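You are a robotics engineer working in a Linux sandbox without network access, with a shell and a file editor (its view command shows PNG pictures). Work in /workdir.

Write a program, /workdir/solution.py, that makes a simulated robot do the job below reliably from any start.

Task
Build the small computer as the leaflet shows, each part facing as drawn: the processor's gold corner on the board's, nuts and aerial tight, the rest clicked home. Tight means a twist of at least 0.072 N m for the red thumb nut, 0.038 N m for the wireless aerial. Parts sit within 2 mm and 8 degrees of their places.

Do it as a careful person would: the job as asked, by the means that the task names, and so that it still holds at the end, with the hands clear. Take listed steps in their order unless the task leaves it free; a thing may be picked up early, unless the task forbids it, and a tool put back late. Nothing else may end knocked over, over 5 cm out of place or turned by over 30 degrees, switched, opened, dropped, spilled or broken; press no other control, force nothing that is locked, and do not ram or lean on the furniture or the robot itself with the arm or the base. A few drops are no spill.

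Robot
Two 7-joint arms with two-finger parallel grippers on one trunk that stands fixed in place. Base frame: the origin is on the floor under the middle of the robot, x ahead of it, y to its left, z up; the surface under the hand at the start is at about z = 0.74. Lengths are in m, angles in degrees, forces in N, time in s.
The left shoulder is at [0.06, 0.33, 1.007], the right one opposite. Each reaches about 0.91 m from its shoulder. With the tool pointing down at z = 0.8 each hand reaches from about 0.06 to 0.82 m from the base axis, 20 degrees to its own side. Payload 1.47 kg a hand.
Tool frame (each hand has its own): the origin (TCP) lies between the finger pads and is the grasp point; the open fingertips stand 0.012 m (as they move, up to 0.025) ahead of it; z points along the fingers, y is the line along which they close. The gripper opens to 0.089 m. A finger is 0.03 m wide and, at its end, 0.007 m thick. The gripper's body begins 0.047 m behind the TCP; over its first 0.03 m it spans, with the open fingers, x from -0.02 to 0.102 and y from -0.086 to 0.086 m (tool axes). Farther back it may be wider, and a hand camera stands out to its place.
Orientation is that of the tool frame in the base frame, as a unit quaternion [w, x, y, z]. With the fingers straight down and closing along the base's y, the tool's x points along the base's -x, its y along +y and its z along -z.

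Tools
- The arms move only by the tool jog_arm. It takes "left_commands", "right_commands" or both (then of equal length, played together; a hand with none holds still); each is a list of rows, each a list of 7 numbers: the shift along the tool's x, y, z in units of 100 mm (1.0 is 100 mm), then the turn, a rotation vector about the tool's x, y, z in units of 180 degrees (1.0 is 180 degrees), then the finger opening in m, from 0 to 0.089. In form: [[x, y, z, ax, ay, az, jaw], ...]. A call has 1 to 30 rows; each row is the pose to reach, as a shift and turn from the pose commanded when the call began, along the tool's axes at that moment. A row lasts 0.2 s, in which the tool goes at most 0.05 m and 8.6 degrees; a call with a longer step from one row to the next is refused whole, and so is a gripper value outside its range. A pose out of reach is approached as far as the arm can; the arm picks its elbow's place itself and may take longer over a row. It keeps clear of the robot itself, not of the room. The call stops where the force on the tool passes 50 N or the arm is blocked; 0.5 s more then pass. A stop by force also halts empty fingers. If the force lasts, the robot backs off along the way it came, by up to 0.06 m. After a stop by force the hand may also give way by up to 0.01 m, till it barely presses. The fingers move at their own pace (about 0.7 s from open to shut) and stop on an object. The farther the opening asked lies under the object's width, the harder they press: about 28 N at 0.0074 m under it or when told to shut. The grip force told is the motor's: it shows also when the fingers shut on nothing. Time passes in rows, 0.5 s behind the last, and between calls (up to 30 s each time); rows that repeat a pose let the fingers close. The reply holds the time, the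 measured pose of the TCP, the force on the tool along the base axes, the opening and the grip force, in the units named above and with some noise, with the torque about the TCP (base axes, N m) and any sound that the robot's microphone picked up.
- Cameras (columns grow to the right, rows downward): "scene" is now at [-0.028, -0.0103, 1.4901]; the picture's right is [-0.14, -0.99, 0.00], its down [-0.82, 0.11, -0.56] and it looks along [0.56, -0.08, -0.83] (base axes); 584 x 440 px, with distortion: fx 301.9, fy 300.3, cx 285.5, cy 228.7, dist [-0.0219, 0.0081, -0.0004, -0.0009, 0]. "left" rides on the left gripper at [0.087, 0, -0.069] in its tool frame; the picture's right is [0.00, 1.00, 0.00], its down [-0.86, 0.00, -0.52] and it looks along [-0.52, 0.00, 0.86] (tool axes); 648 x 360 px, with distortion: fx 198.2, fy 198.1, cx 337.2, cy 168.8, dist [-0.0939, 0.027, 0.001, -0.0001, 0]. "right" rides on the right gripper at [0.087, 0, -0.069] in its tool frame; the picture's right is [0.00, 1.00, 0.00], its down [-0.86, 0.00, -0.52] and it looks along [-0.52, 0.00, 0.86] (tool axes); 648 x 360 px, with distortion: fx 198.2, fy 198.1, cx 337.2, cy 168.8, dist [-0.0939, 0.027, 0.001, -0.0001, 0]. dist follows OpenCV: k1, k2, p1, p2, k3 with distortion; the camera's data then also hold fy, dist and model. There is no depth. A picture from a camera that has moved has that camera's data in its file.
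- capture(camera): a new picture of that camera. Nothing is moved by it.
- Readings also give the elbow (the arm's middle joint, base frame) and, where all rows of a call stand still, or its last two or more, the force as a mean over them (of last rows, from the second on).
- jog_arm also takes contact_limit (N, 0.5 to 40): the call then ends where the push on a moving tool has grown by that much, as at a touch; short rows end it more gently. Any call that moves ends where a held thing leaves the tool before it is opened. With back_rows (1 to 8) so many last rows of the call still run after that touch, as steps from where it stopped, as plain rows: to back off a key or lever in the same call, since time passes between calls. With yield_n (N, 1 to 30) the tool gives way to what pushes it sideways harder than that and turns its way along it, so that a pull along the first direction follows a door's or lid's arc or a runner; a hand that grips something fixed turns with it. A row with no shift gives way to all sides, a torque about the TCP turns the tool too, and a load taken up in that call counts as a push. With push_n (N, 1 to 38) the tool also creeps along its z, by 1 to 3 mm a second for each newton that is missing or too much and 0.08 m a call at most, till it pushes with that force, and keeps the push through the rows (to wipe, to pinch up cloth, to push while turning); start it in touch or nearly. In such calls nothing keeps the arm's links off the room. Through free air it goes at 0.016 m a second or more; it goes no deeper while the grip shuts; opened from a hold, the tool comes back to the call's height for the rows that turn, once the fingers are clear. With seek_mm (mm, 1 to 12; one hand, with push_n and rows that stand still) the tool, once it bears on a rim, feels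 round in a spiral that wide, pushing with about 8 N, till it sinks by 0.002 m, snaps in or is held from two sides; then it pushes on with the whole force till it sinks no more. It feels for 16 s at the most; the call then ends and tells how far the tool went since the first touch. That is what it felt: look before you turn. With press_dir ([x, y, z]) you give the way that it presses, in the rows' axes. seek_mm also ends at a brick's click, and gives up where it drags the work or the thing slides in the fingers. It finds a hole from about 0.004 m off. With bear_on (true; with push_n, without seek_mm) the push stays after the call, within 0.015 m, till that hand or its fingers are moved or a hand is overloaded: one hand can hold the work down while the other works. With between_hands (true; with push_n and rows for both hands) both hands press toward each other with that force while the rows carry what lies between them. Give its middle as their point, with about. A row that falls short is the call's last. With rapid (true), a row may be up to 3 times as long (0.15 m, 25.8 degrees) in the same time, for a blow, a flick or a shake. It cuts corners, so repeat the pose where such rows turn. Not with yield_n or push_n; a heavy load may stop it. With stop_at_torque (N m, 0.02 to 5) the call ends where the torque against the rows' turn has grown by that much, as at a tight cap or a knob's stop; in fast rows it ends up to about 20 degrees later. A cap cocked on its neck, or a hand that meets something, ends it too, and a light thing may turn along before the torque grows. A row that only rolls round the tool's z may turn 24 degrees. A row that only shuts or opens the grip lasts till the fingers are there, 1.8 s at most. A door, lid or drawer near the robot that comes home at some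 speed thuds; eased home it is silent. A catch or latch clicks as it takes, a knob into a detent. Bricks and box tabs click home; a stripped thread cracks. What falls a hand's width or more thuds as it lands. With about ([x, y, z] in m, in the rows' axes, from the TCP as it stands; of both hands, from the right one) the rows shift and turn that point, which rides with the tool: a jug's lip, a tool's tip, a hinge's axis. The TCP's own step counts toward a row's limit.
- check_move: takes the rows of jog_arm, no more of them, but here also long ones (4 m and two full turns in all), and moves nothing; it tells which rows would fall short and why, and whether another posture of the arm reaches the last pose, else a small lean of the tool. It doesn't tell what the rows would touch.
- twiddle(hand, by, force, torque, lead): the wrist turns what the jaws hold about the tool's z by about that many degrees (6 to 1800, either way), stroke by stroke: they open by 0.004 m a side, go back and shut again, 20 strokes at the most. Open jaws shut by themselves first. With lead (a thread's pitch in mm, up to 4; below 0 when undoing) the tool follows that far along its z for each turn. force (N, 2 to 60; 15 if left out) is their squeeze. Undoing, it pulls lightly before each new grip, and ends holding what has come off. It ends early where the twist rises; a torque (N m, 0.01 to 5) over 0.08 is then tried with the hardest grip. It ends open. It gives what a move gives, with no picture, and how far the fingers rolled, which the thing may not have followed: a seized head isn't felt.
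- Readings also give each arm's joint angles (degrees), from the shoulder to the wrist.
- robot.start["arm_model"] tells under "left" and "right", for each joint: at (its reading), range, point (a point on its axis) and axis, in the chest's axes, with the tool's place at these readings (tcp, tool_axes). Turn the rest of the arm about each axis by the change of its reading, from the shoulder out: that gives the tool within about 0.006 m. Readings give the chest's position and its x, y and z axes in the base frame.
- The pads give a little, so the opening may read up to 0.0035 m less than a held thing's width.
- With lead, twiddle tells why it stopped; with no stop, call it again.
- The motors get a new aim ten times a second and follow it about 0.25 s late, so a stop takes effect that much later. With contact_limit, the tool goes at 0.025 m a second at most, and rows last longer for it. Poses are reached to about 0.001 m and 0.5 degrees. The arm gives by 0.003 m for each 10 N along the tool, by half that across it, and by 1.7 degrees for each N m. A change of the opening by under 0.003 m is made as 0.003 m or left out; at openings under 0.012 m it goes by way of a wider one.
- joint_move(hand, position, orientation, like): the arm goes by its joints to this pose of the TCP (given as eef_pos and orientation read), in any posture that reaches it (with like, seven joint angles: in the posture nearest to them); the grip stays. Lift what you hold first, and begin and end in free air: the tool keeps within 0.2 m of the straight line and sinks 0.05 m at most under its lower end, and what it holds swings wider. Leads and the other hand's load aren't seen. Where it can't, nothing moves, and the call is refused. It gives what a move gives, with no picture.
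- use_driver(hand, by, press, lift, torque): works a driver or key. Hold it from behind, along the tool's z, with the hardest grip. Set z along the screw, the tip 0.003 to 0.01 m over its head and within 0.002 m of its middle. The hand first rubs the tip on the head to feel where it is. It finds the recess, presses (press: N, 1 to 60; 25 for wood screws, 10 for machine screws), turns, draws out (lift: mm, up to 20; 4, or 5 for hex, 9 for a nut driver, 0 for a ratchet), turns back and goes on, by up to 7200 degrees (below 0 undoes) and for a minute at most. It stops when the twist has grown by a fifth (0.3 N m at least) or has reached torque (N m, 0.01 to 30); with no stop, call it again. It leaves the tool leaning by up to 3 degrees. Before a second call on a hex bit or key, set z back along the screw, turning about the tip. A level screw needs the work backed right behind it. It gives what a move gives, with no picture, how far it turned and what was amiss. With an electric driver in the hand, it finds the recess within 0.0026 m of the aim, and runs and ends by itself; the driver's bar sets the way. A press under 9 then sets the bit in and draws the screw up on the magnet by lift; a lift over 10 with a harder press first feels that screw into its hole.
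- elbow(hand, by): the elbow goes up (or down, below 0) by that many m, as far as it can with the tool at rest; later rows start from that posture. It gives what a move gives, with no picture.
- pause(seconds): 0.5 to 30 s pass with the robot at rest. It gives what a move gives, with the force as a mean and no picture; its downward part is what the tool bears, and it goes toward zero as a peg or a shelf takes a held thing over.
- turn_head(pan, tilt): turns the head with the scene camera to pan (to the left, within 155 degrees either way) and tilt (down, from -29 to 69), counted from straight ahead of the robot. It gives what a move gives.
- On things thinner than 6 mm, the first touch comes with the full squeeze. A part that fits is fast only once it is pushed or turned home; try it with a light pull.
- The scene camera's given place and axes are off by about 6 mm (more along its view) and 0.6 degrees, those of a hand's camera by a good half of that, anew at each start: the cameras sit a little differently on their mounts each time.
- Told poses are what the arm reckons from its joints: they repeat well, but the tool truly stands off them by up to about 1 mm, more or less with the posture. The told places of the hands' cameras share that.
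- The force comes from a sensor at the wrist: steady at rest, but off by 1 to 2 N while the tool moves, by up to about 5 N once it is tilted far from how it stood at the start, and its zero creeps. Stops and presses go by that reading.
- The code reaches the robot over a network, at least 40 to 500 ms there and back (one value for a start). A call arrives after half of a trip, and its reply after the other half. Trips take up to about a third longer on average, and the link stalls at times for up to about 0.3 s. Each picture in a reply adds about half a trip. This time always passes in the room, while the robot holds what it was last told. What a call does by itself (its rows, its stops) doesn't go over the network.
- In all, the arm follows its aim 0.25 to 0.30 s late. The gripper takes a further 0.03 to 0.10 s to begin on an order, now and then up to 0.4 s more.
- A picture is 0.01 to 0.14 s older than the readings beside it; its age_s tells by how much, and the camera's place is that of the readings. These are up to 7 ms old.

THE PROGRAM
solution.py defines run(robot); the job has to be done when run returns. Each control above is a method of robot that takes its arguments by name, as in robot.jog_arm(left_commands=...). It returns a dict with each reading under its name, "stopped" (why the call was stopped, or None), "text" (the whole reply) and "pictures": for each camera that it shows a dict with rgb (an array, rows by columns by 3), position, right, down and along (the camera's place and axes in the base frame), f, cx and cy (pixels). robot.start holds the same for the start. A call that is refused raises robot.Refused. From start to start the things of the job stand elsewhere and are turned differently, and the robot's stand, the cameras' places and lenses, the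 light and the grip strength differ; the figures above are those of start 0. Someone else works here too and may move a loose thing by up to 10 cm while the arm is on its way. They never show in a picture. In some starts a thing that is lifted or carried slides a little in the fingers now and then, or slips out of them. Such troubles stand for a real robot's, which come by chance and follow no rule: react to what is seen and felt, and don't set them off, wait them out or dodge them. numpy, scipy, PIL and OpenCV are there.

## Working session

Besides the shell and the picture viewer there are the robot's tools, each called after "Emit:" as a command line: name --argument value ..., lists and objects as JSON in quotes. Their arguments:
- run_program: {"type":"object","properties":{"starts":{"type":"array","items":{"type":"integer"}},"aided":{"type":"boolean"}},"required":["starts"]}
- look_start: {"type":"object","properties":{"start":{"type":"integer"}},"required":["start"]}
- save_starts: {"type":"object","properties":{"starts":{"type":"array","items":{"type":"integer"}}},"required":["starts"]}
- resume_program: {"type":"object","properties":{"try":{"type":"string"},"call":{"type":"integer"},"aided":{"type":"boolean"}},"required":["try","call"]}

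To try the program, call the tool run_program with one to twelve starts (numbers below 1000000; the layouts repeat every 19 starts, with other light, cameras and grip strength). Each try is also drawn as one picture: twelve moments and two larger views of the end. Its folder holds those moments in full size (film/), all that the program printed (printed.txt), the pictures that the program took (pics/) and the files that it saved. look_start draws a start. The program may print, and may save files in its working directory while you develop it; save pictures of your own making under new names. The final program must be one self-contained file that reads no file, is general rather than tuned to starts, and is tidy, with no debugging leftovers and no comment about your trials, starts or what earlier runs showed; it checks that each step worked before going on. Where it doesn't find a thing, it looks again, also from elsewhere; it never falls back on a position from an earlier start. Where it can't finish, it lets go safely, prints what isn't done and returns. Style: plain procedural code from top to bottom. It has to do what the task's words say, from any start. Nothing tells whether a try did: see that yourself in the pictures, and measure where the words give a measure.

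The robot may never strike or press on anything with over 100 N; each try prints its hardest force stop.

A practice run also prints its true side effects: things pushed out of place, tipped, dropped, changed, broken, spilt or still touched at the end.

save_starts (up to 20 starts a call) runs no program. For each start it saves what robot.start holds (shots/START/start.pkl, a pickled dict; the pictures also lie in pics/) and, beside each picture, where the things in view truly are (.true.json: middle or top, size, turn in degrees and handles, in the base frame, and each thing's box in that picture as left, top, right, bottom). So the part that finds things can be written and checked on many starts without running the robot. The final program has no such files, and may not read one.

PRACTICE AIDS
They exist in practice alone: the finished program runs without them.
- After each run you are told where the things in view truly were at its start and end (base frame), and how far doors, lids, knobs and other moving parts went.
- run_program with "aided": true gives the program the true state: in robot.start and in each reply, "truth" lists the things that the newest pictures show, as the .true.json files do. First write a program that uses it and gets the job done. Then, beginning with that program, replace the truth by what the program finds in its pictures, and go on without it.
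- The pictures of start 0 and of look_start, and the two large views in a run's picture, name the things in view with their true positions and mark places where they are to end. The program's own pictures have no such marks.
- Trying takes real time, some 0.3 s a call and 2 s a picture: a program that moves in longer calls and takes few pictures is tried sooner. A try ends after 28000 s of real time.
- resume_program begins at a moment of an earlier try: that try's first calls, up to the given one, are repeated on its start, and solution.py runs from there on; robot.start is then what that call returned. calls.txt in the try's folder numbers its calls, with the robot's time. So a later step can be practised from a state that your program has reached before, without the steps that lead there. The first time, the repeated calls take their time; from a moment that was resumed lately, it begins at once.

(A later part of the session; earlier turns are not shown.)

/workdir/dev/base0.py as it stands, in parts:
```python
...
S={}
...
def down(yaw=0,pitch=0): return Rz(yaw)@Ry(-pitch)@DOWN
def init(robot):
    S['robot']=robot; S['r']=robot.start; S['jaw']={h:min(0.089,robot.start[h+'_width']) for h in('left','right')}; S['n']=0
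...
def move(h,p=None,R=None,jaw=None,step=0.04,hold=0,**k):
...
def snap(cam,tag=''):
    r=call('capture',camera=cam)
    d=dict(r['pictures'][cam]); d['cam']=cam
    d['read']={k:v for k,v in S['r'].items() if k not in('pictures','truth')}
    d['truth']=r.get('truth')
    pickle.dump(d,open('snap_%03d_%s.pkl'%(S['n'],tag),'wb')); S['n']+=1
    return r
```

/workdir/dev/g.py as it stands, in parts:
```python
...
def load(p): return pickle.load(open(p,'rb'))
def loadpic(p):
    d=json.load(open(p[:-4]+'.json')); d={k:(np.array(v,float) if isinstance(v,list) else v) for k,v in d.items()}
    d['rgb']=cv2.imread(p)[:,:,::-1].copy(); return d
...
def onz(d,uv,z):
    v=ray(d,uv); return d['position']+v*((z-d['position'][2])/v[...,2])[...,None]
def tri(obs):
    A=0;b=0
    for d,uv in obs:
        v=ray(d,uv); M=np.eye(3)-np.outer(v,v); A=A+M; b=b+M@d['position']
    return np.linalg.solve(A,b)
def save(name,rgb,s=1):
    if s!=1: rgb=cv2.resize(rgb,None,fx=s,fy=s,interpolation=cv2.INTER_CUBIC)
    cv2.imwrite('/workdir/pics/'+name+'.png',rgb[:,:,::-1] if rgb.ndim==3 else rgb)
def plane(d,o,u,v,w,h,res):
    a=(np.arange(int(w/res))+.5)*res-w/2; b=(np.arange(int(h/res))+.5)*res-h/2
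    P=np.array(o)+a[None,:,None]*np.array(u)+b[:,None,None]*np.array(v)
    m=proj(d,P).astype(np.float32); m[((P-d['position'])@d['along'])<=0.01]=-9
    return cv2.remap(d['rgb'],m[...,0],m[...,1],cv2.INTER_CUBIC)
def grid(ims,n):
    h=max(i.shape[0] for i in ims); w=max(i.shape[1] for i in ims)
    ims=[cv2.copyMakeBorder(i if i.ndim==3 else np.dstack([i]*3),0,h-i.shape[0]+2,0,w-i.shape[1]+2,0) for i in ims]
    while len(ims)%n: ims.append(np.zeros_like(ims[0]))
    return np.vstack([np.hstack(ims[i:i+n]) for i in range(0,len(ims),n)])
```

View /workdir/pics/a.png

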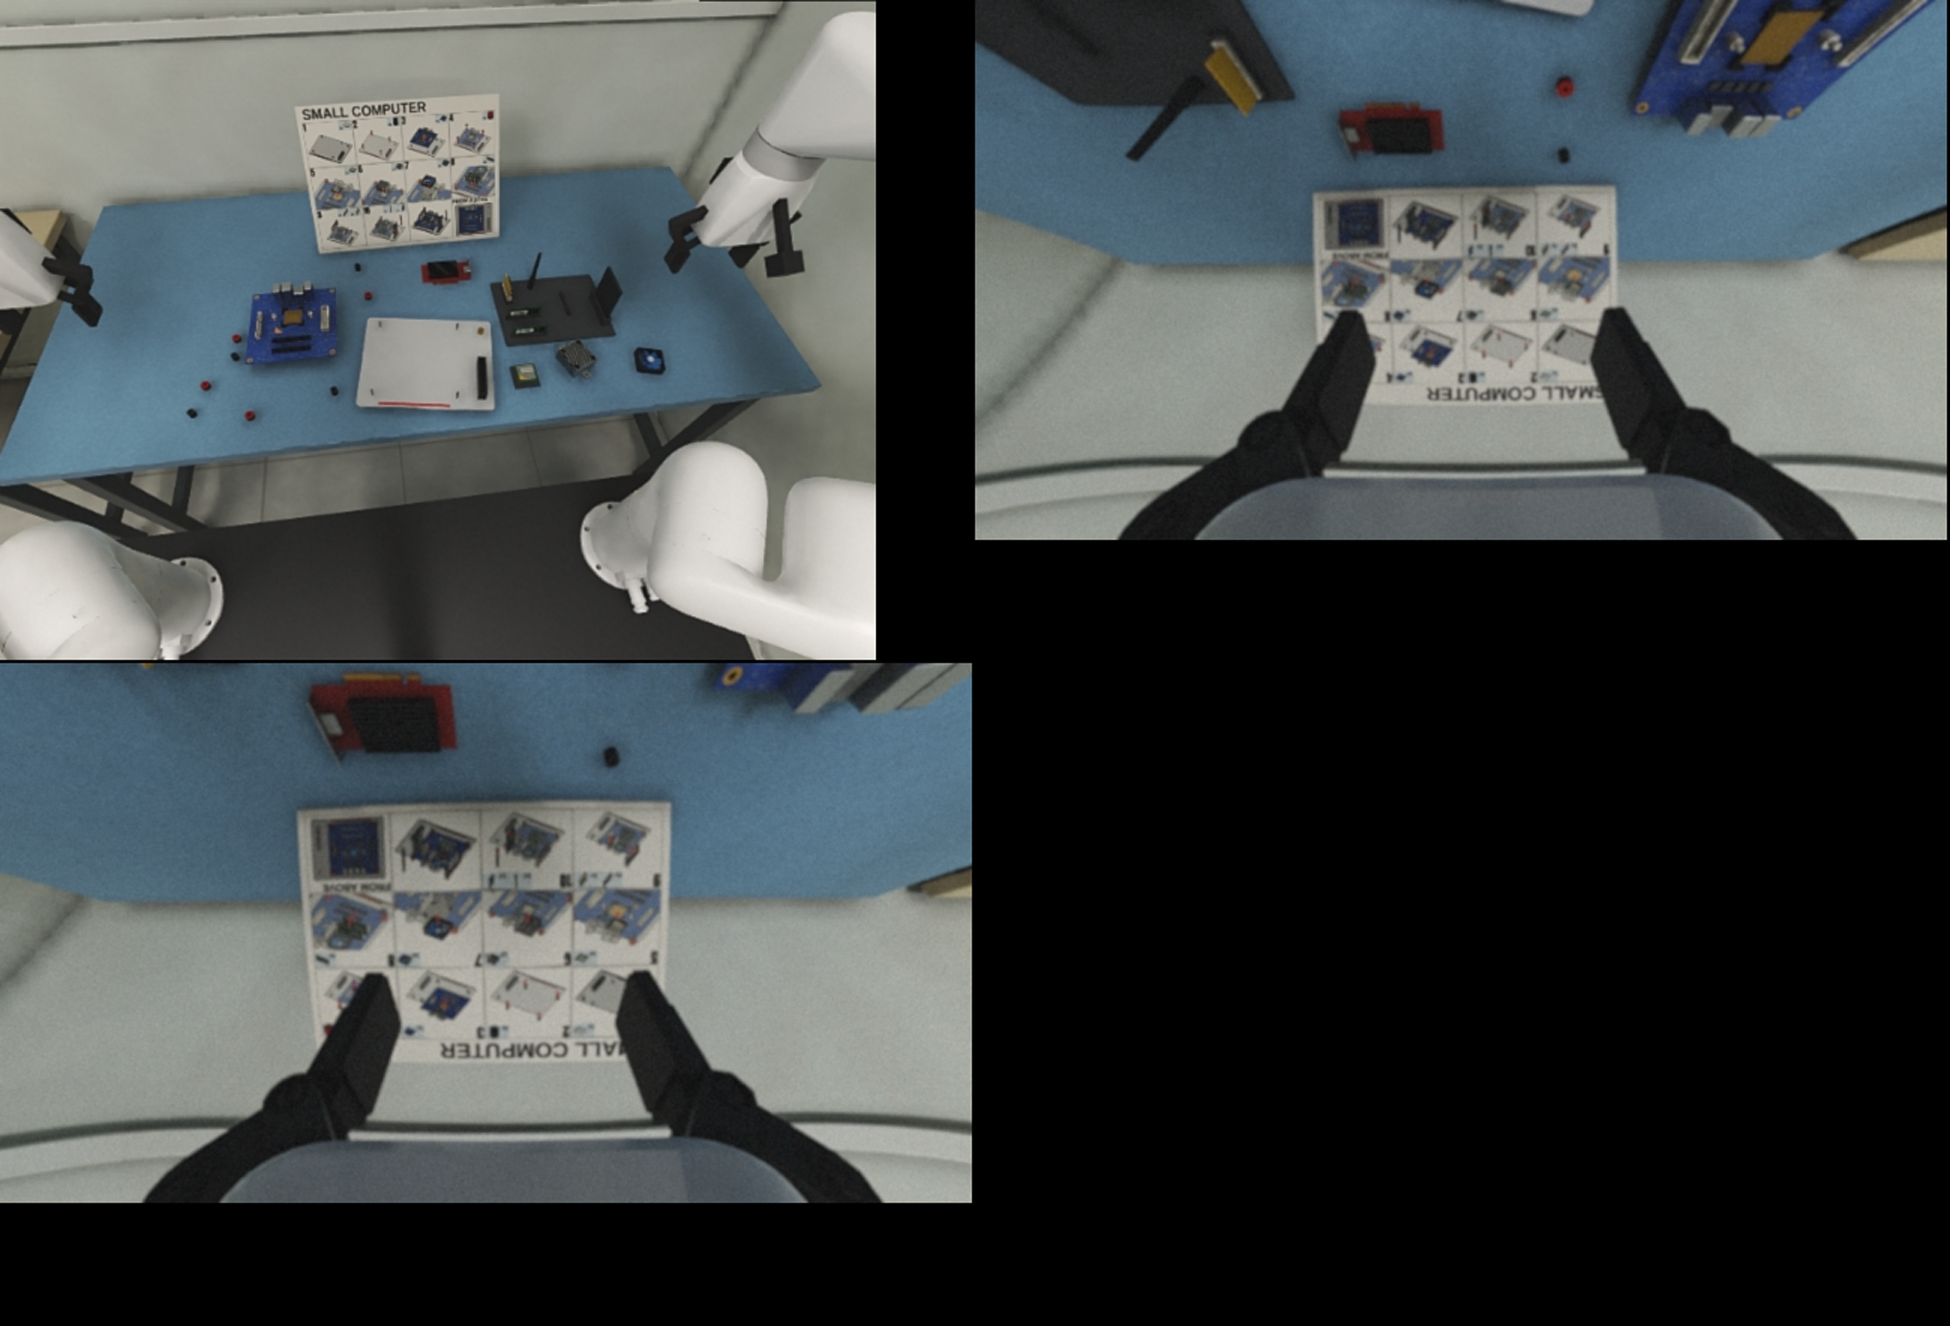

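```bash
cd /workdir/dev; python3 -c "
from g import *
a=[load(p) for p in sorted(glob.glob('../runs/003_start0/snap*'))]
print(tri([(a[0],[498/1.5,95/1.5]),(a[2],[317/1.5,(1063-663)/1.5])]),tri([(a[0],[499/1.5,237/1.5]),(a[2],[297/1.5,(810-663)/1.5])]))
for c in ['left','right']:
  ims=[]
  for i in range(19):
    d=loadpic(f'../shots/{i}/pics/000_{c}.png'); im=d['rgb'][40:300,150:530].copy(); cv2.putText(im,str(i),(5,25),0,1,(255,255,0),2); ims.append(im)
  save(c,grid(ims,5))
"
```

```text
[ 0.90369145 -0.28555641  1.00989655] [ 0.75815103 -0.29057357  0.74354585]
```

View /workdir/pics/right.png

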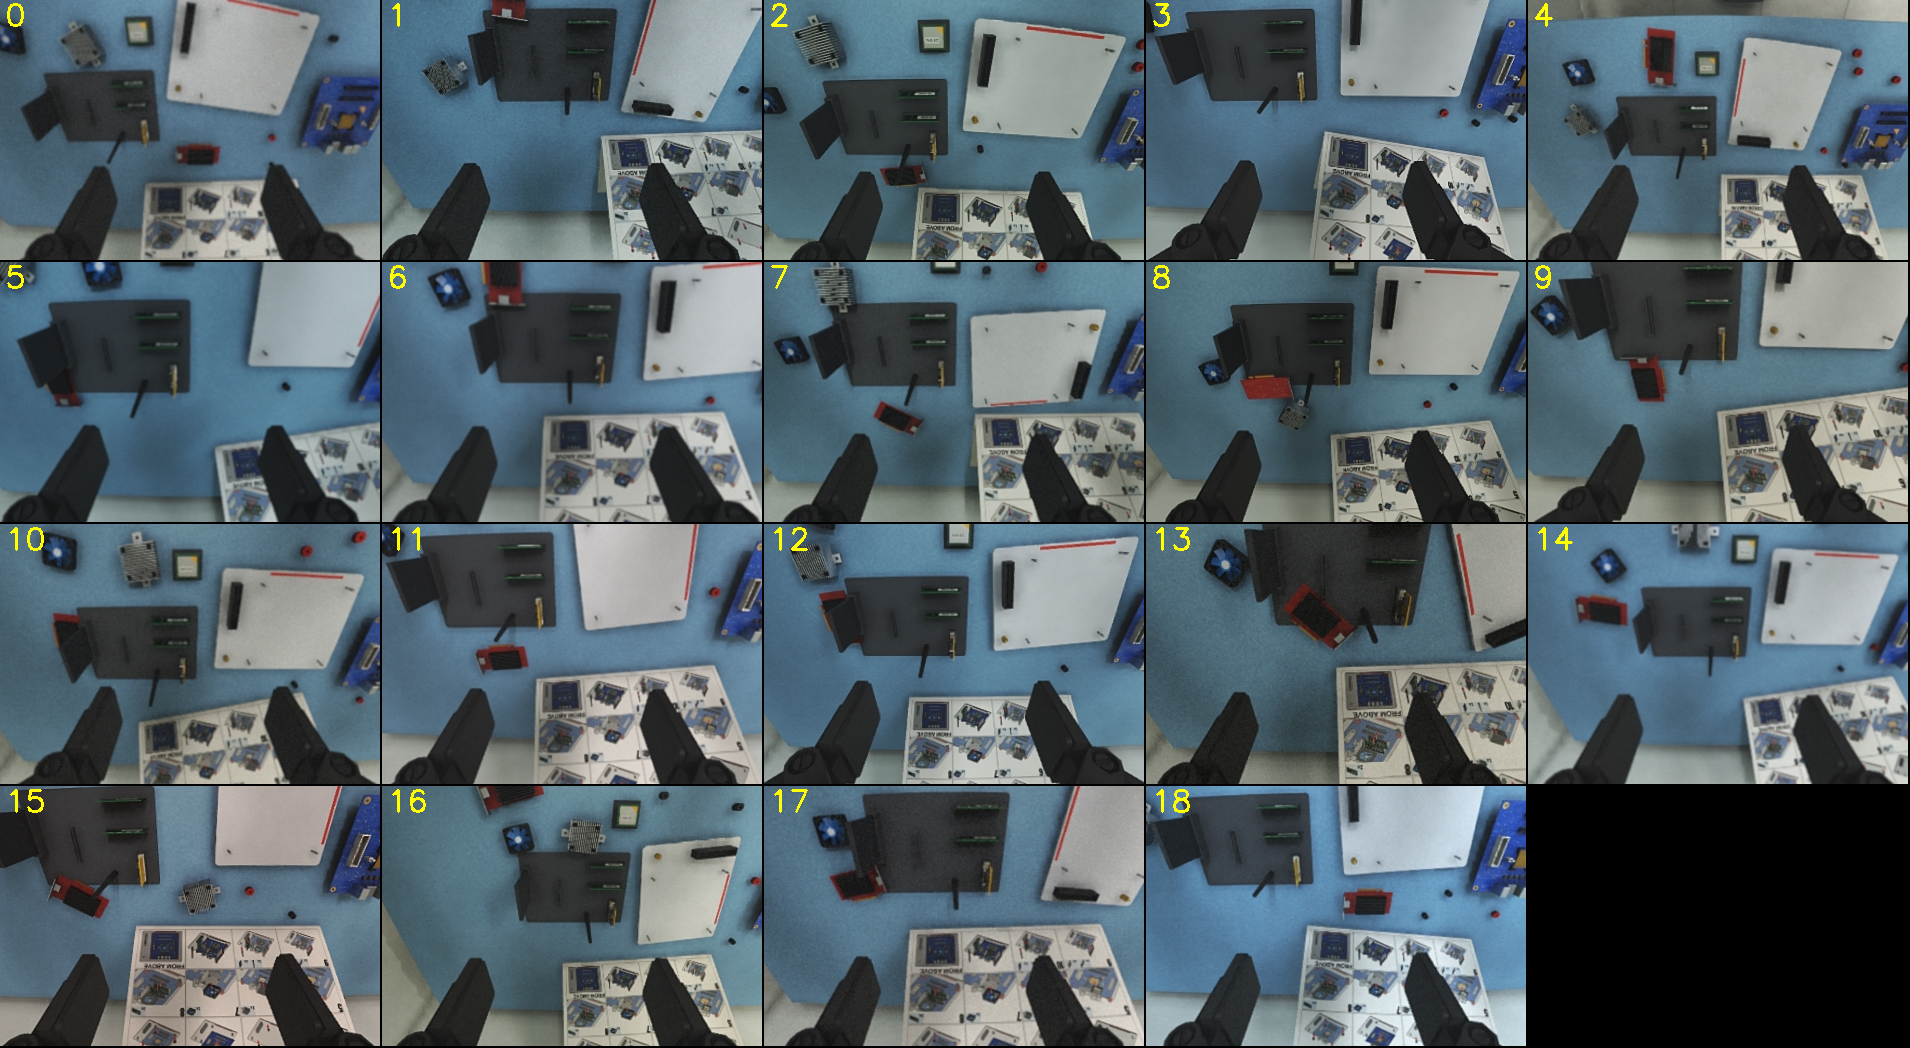

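View /workdir/pics/left.png

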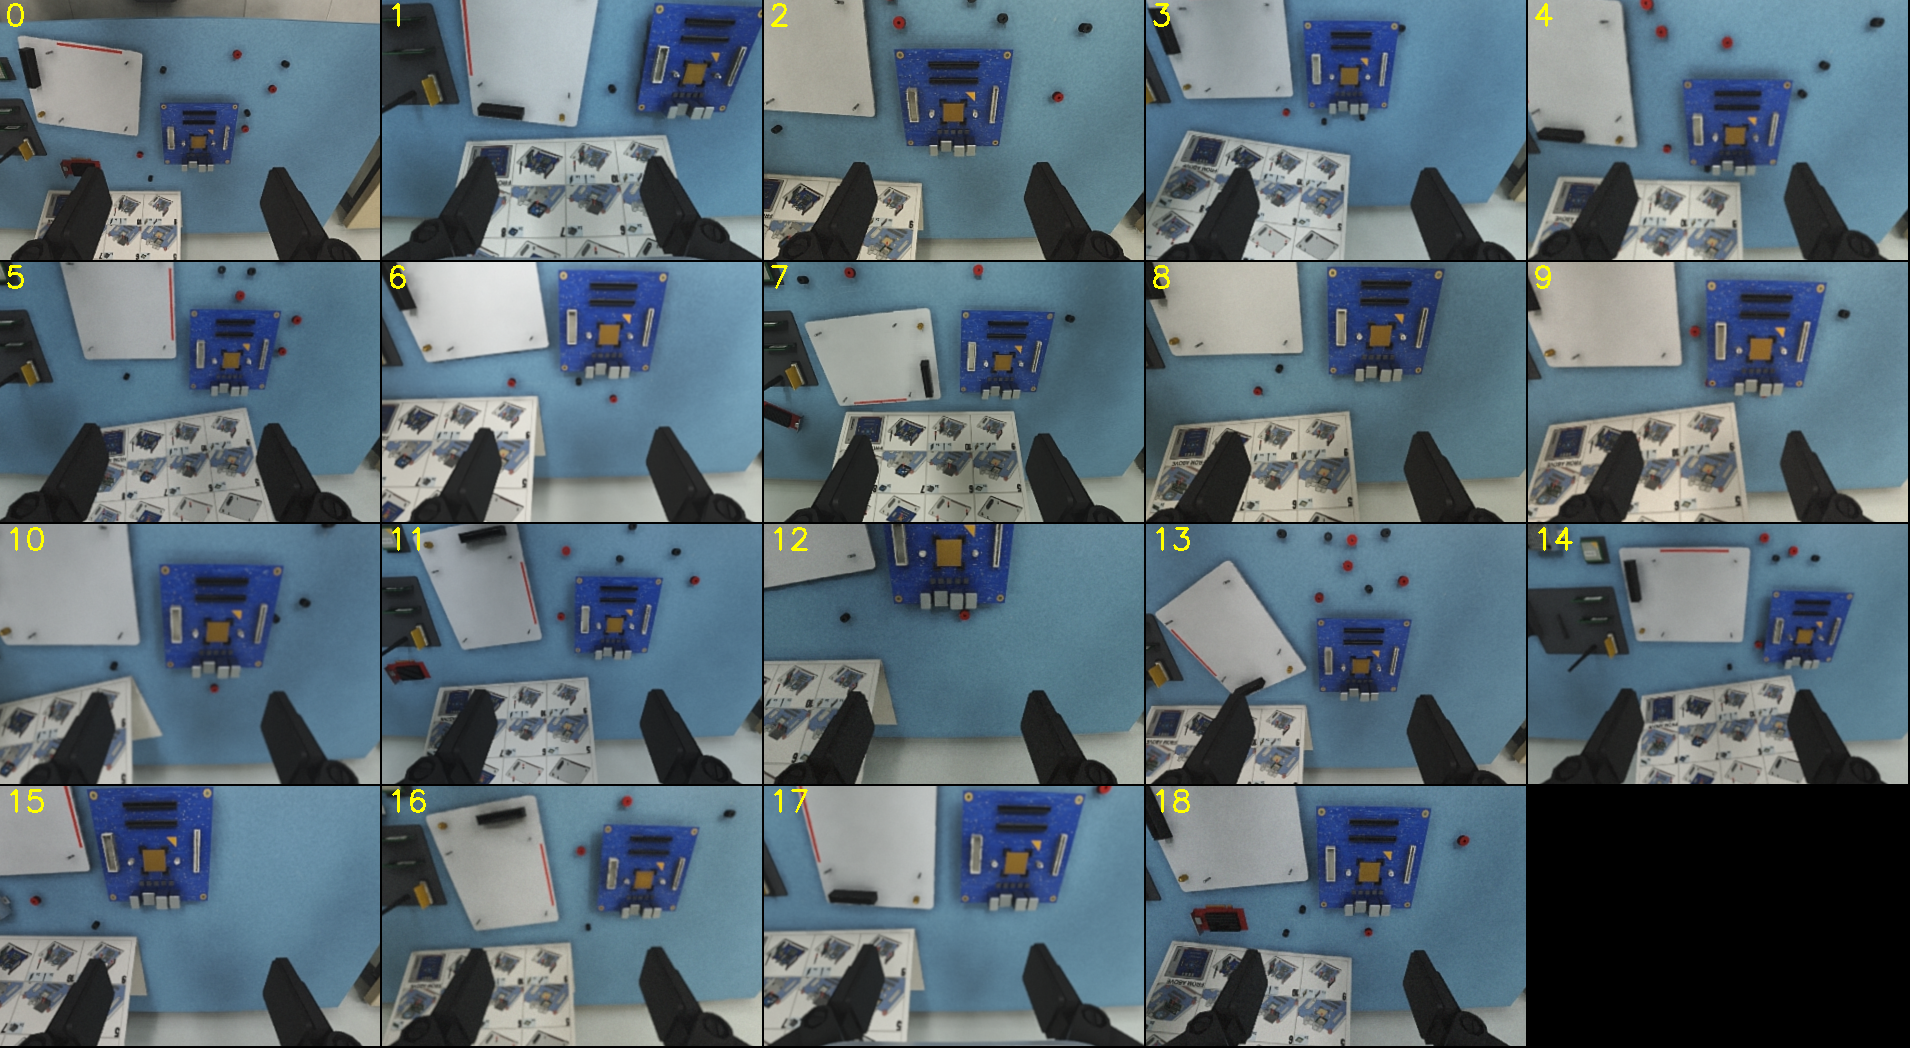

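```bash
cd /workdir/dev; python3 -c "
from g import *
d=loadpic('../shots/3/pics/000_right.png')
print(onz(d,[[1325-1146+150,132+40],[1484-1146+150,153+40]],0.742))
"
cat > e2.py <<'E'
def run(robot):
    init(robot)
    r=move('left',[0.30,0.50,1.05])
    A=np.array(CORN[0]);B=np.array(CORN[1])
    u=(B-A)/np.linalg.norm(B-A); f=np.cross(u,[0,0,1]); t=np.radians(29)
    up=f*np.sin(t)+np.array([0,0,1])*np.cos(t); n=-f*np.cos(t)+np.array([0,0,1])*np.sin(t)
    yaw=np.degrees(np.arctan2(f[1],f[0]))
    move('right',[0.45,-0.1,1.05],down(yaw,40))
    for j,v in enumerate([0.225,0.14,0.055]):
        for i in ([0,1,2,3] if j%2==0 else [3,2,1,0]):
            c=A+u*(0.06+0.1*i)+up*(v+0.045)+n*0.035
            r=move('right',c,down(yaw,38),hold=1); print(c,r['right_eef_pos'])
            snap('right','%d%d'%(j,3-i))
E
```

```text
[[ 0.58796909 -0.1719845   0.742     ]
 [ 0.65276163  0.23479302  0.742     ]]
```

```bash
cd /workdir; (cat dev/base0.py; echo "CORN=[[0.588,-0.172,0.742],[0.6528,0.2348,0.742]]"; cat dev/e2.py) > solution.py
```

```text
(no output)
```

Emit:
run_program --starts '[3]' --aided true

```text
start 3: the program ran to its end; ended at 26 s after 26 calls; force stops 0; side effects: none; picture: runs/004_start3/film.png
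truly, at the start (base frame, m): open computer frame middle [0.397, -0.014, 0.757], turned -90.0 degrees; blue mainboard middle [0.432, 0.23, 0.781], turned -90.0 degrees; new processor middle [0.272, -0.205, 0.756], turned -90.0 degrees; black spacer middle [0.561, 0.177, 0.747], turned -7.0 degrees; black spacer middle [0.55, 0.265, 0.747], turned -28.0 degrees; black spacer middle [0.212, 0.322, 0.747], turned -24.0 degrees; black spacer middle [0.359, 0.326, 0.747], turned 170.0 degrees; red thumb nut middle [0.228, 0.139, 0.746], turned 35.0 degrees; red thumb nut middle [0.536, 0.09, 0.746], turned 162.0 degrees; red thumb nut middle [0.255, -0.001, 0.746], turned 160.0 degrees; red thumb nut middle [0.197, 0.095, 0.746], turned -98.0 degrees; short memory module middle [0.363, -0.235, 0.761], turned -90.0 degrees; short memory module middle [0.409, -0.235, 0.761], turned -90.0 degrees; finned heat sink middle [0.26, -0.366, 0.757], turned -69.0 degrees; small cooling fan middle [0.344, -0.505, 0.747], turned 76.0 degrees; yellow power module middle [0.475, -0.215, 0.764], turned -90.0 degrees
truly, at the end (base frame, m): open computer frame middle [0.397, -0.014, 0.757], turned -90.0 degrees; blue mainboard middle [0.432, 0.23, 0.781], turned -90.0 degrees; new processor middle [0.272, -0.205, 0.756], turned -90.0 degrees; black spacer middle [0.561, 0.177, 0.747], turned -7.0 degrees; black spacer middle [0.55, 0.265, 0.747], turned -28.0 degrees; black spacer middle [0.212, 0.322, 0.747], turned -24.0 degrees; black spacer middle [0.359, 0.326, 0.747], turned 170.0 degrees; red thumb nut middle [0.228, 0.139, 0.746], turned 35.0 degrees; red thumb nut middle [0.536, 0.09, 0.746], turned 162.0 degrees; red thumb nut middle [0.255, -0.001, 0.746], turned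 160.0 degrees; red thumb nut middle [0.197, 0.095, 0.746], turned -98.0 degrees; short memory module middle [0.363, -0.235, 0.761], turned -90.0 degrees; short memory module middle [0.409, -0.235, 0.761], turned -90.0 degrees; finned heat sink middle [0.26, -0.366, 0.757], turned -69.0 degrees; small cooling fan middle [0.344, -0.505, 0.747], turned 76.0 degrees; yellow power module middle [0.475, -0.215, 0.764], turned -90.0 degrees
[ 0.69647681 -0.12852304  0.99511566] [0.6967, -0.1288, 0.9952]
[ 0.71220768 -0.02976809  0.99511566] [0.7115, -0.0292, 0.995]
[0.72793856 0.06898685 0.99511566] [0.728, 0.0688, 0.9956]
[0.74366944 0.1677418  0.99511566] [0.7346, 0.1106, 0.9951]
[0.70297369 0.17422431 0.92077298] [0.7116, 0.1515, 0.9453]
[0.68724282 0.07546936 0.92077298] [0.6872, 0.0746, 0.9212]
[ 0.67151194 -0.02328559  0.92077298] [0.6707, -0.0223, 0.9212]
[ 0.65578106 -0.12204053  0.92077298] [0.6556, -0.1225, 0.9204]
[ 0.61508532 -0.11555803  0.84643031] [0.6156, -0.1154, 0.8471]
[ 0.63081619 -0.01680308  0.84643031] [0.6302, -0.016, 0.8455]
[0.64654707 0.08195187 0.84643031] [0.6464, 0.0816, 0.8468]
[0.66227795 0.18070682 0.84643031] [0.6621, 0.1806, 0.8456]
```

```bash
cd /workdir/dev; python3 -c "
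from g import *
CORN=[[0.588,-0.172,0.742],[0.6528,0.2348,0.742]]
A=np.array(CORN[0]);B=np.array(CORN[1])
u=(B-A)/np.linalg.norm(B-A); f=np.cross(u,[0,0,1]); t=np.radians(29)
up=f*np.sin(t)+np.array([0,0,1])*np.cos(t)
for j,v in enumerate([0.225,0.14,0.055]):
  ims=[]
  for k in range(4):
    d=load(glob.glob(f'../runs/004_start3/snap*_{j}{k}.pkl')[0])
    ims.append(plane(d,A+u*(0.06+0.1*(3-k))+up*v,-u,-up,0.125,0.11,0.00016))
  save(f'leaf{j}',grid(ims,2))
"
```

```text
(no output)
```

View /workdir/pics/leaf0.png

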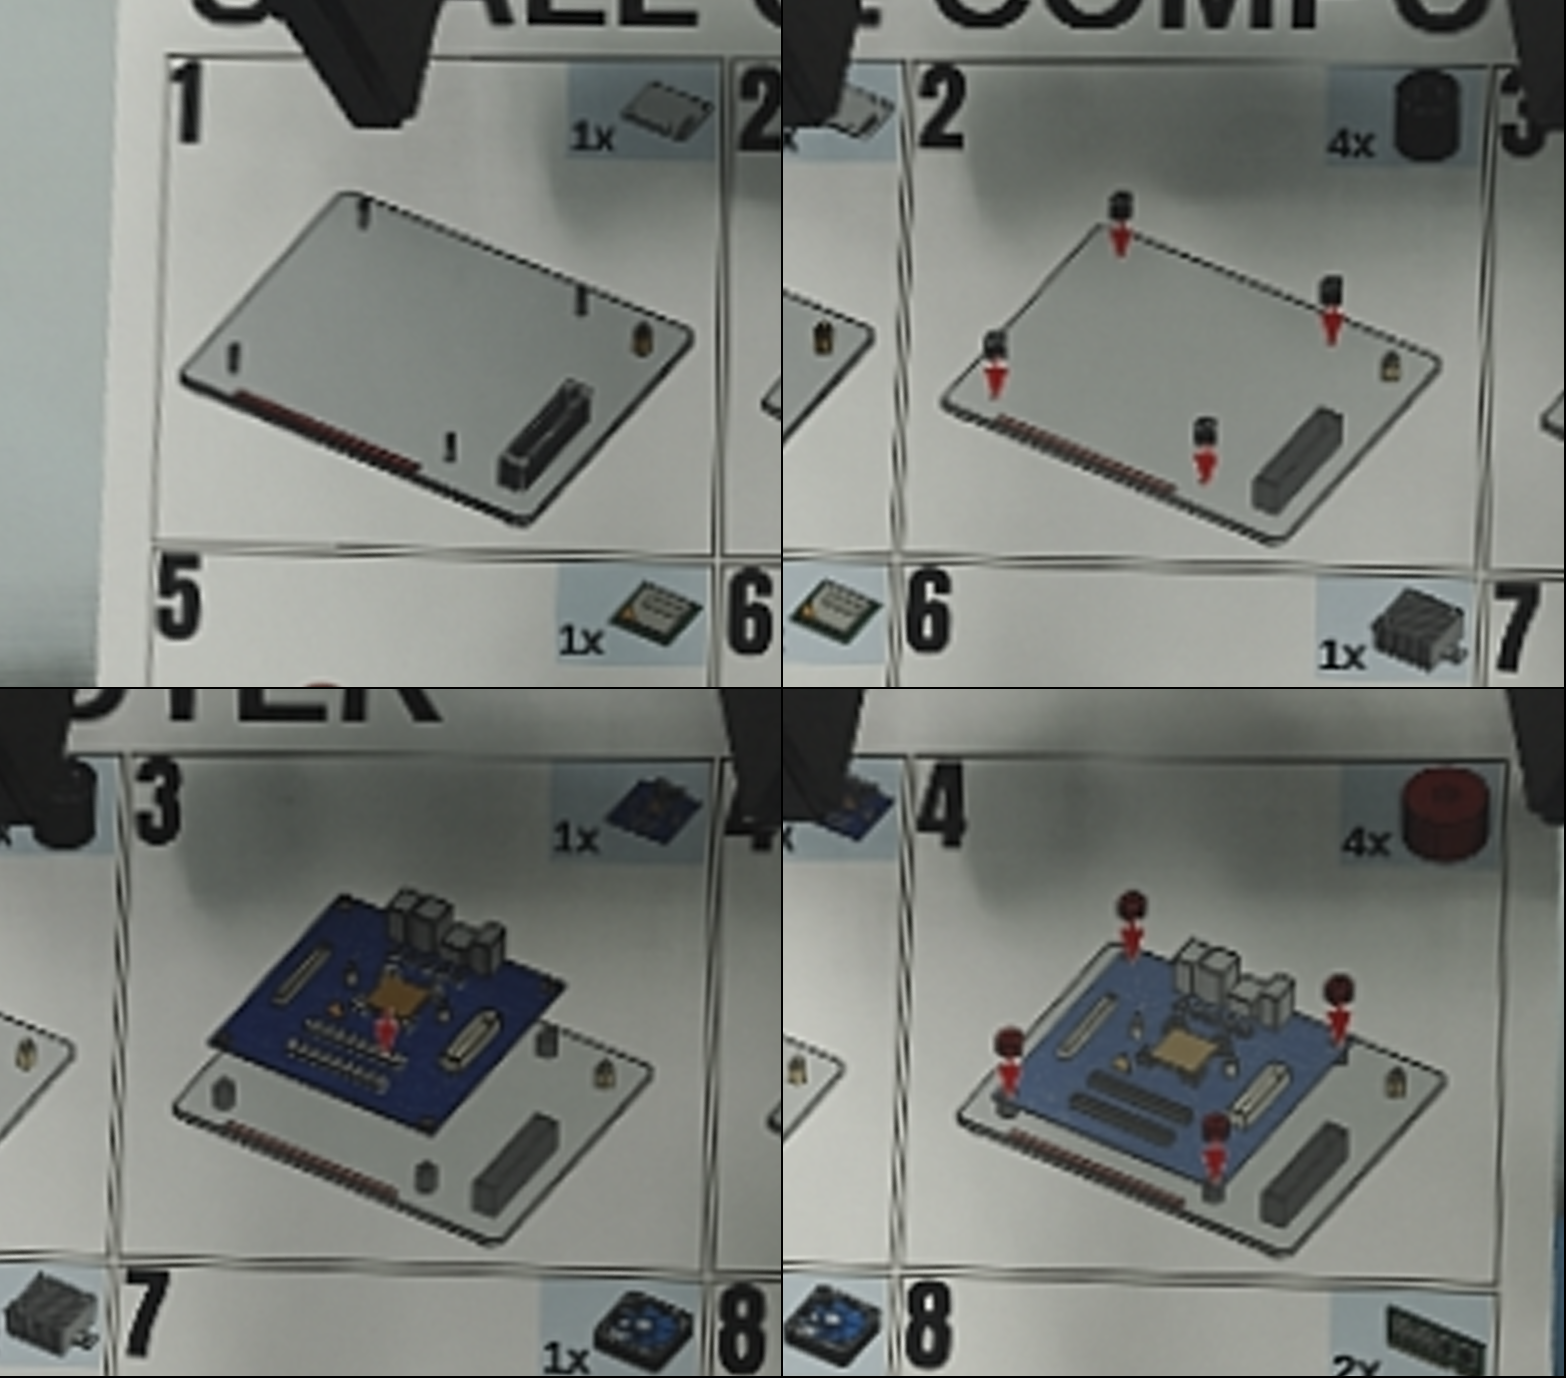

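View /workdir/pics/leaf1.png

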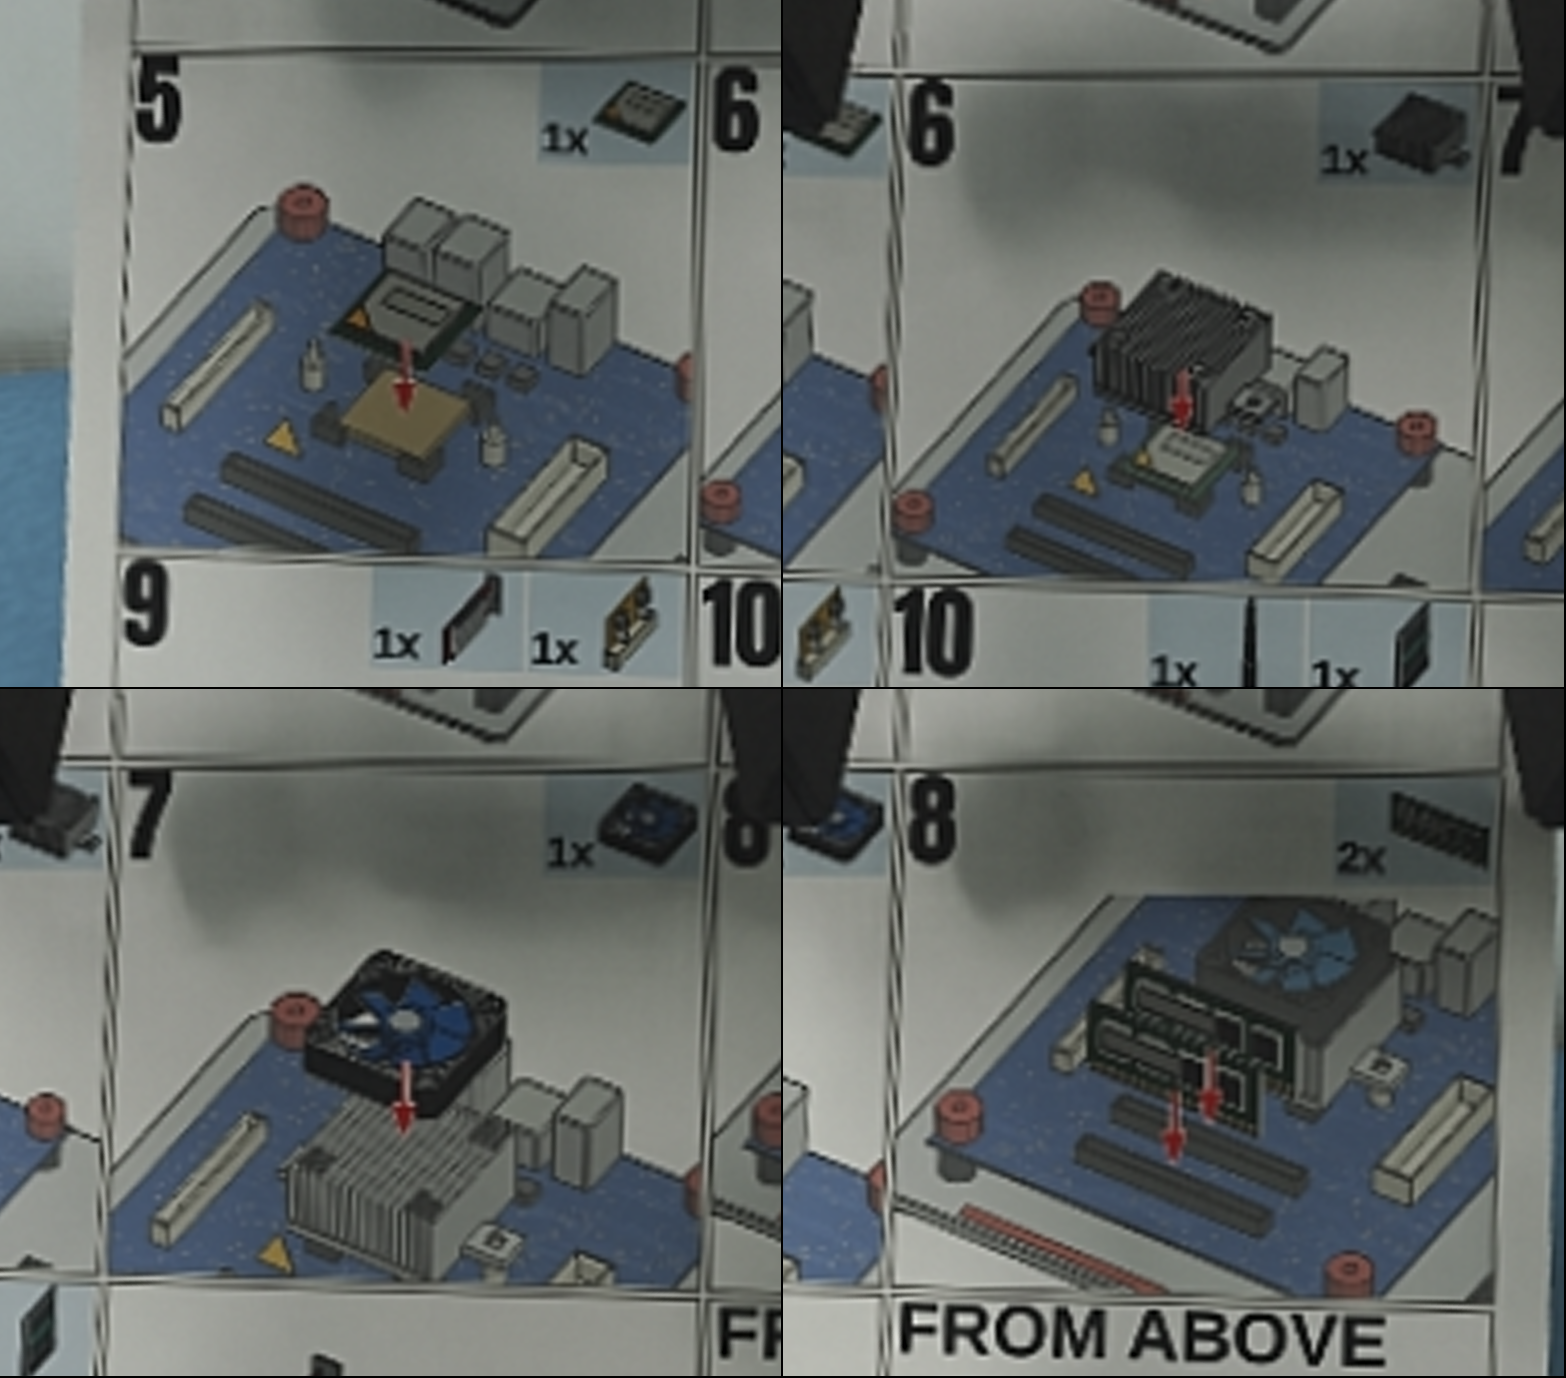

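View /workdir/pics/leaf2.png

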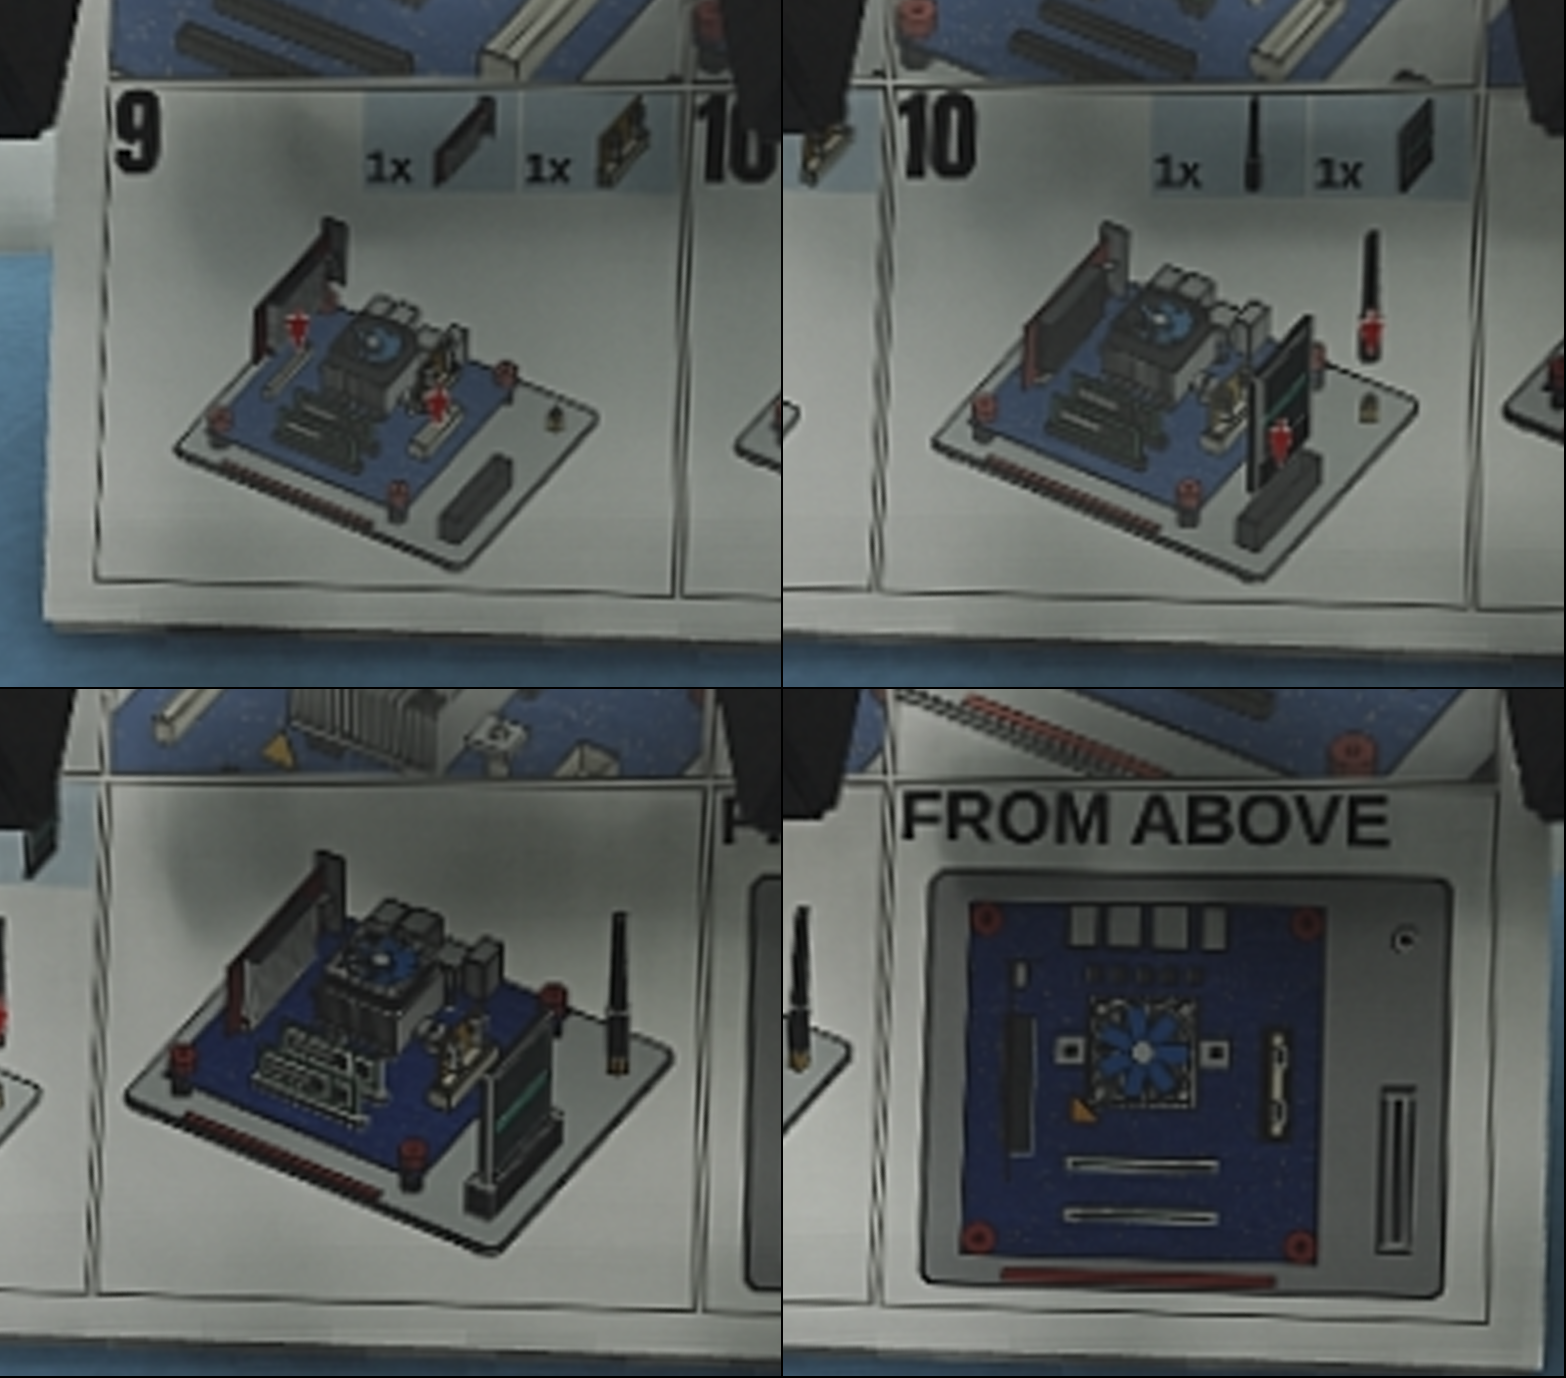

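```bash
cd /workdir
cat > dev/e3.py <<'E'
CAMP=np.array([0.087,0,-0.069]); CAMA=np.array([-0.5185,0,0.855])
def view(h,c,yaw,pitch,dist,tag,ang=25):
    R=down(yaw,pitch); a=np.array([-np.sin(np.radians(ang)),0,np.cos(np.radians(ang))])
    p=np.array(c)-R@(CAMP+a*dist)
    r=move(h,p,R,hold=1); e=np.linalg.norm(r[h+'_eef_pos']-p)
    print(tag,yaw,pitch,p.round(3),round(e,4),r[h+'_joint angles'],round(time.time()-S['t0']),r['time'])
    snap(h,tag)
def run(robot):
    init(robot); S['t0']=time.time()
    r=move('left',[0.25,0.55,1.05])
    B=[0.432,0.23,0.767]; F=[0.397,-0.014,0.745]
    for yaw in [0,45,90,135,180]:
        pass
    for yaw,pi,d in [(0,-25,0.2),(-45,-10,0.2),(-90,-10,0.2),(-135,-10,0.2),(-180,-10,0.2),(-225,0,0.2),(-270,0,0.2),(-270,25,0.2),(-270,-25,0.16),(-315,25,0.2),(-225,25,0.2)]:
        view('right',B,yaw,pi,d,'board')
    for yaw,pi,d in [(-270,-25,0.22),(-270,20,0.25),(-180,10,0.23),(-90,10,0.23),(0,20,0.23)]:
        view('right',F,yaw,pi,d,'frame')
    view('right',[0.36,-0.115,0.76],0,-25,0.17,'dock')
    view('right',[0.47,-0.09,0.76],0,10,0.18,'stud')
    move('right',[0.42,-0.1,0.93])
    H=[0.42,-0.30,0.76]
    for yaw,pi,d in [(0,-25,0.24),(0,15,0.26),(-90,15,0.26),(-180,15,0.26),(-270,15,0.26)]:
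        view('right',H,yaw,pi,d,'holder')
    snap('scene')
E
cat dev/base0.py dev/e3.py > solution.py
```

```text
(no output)
```

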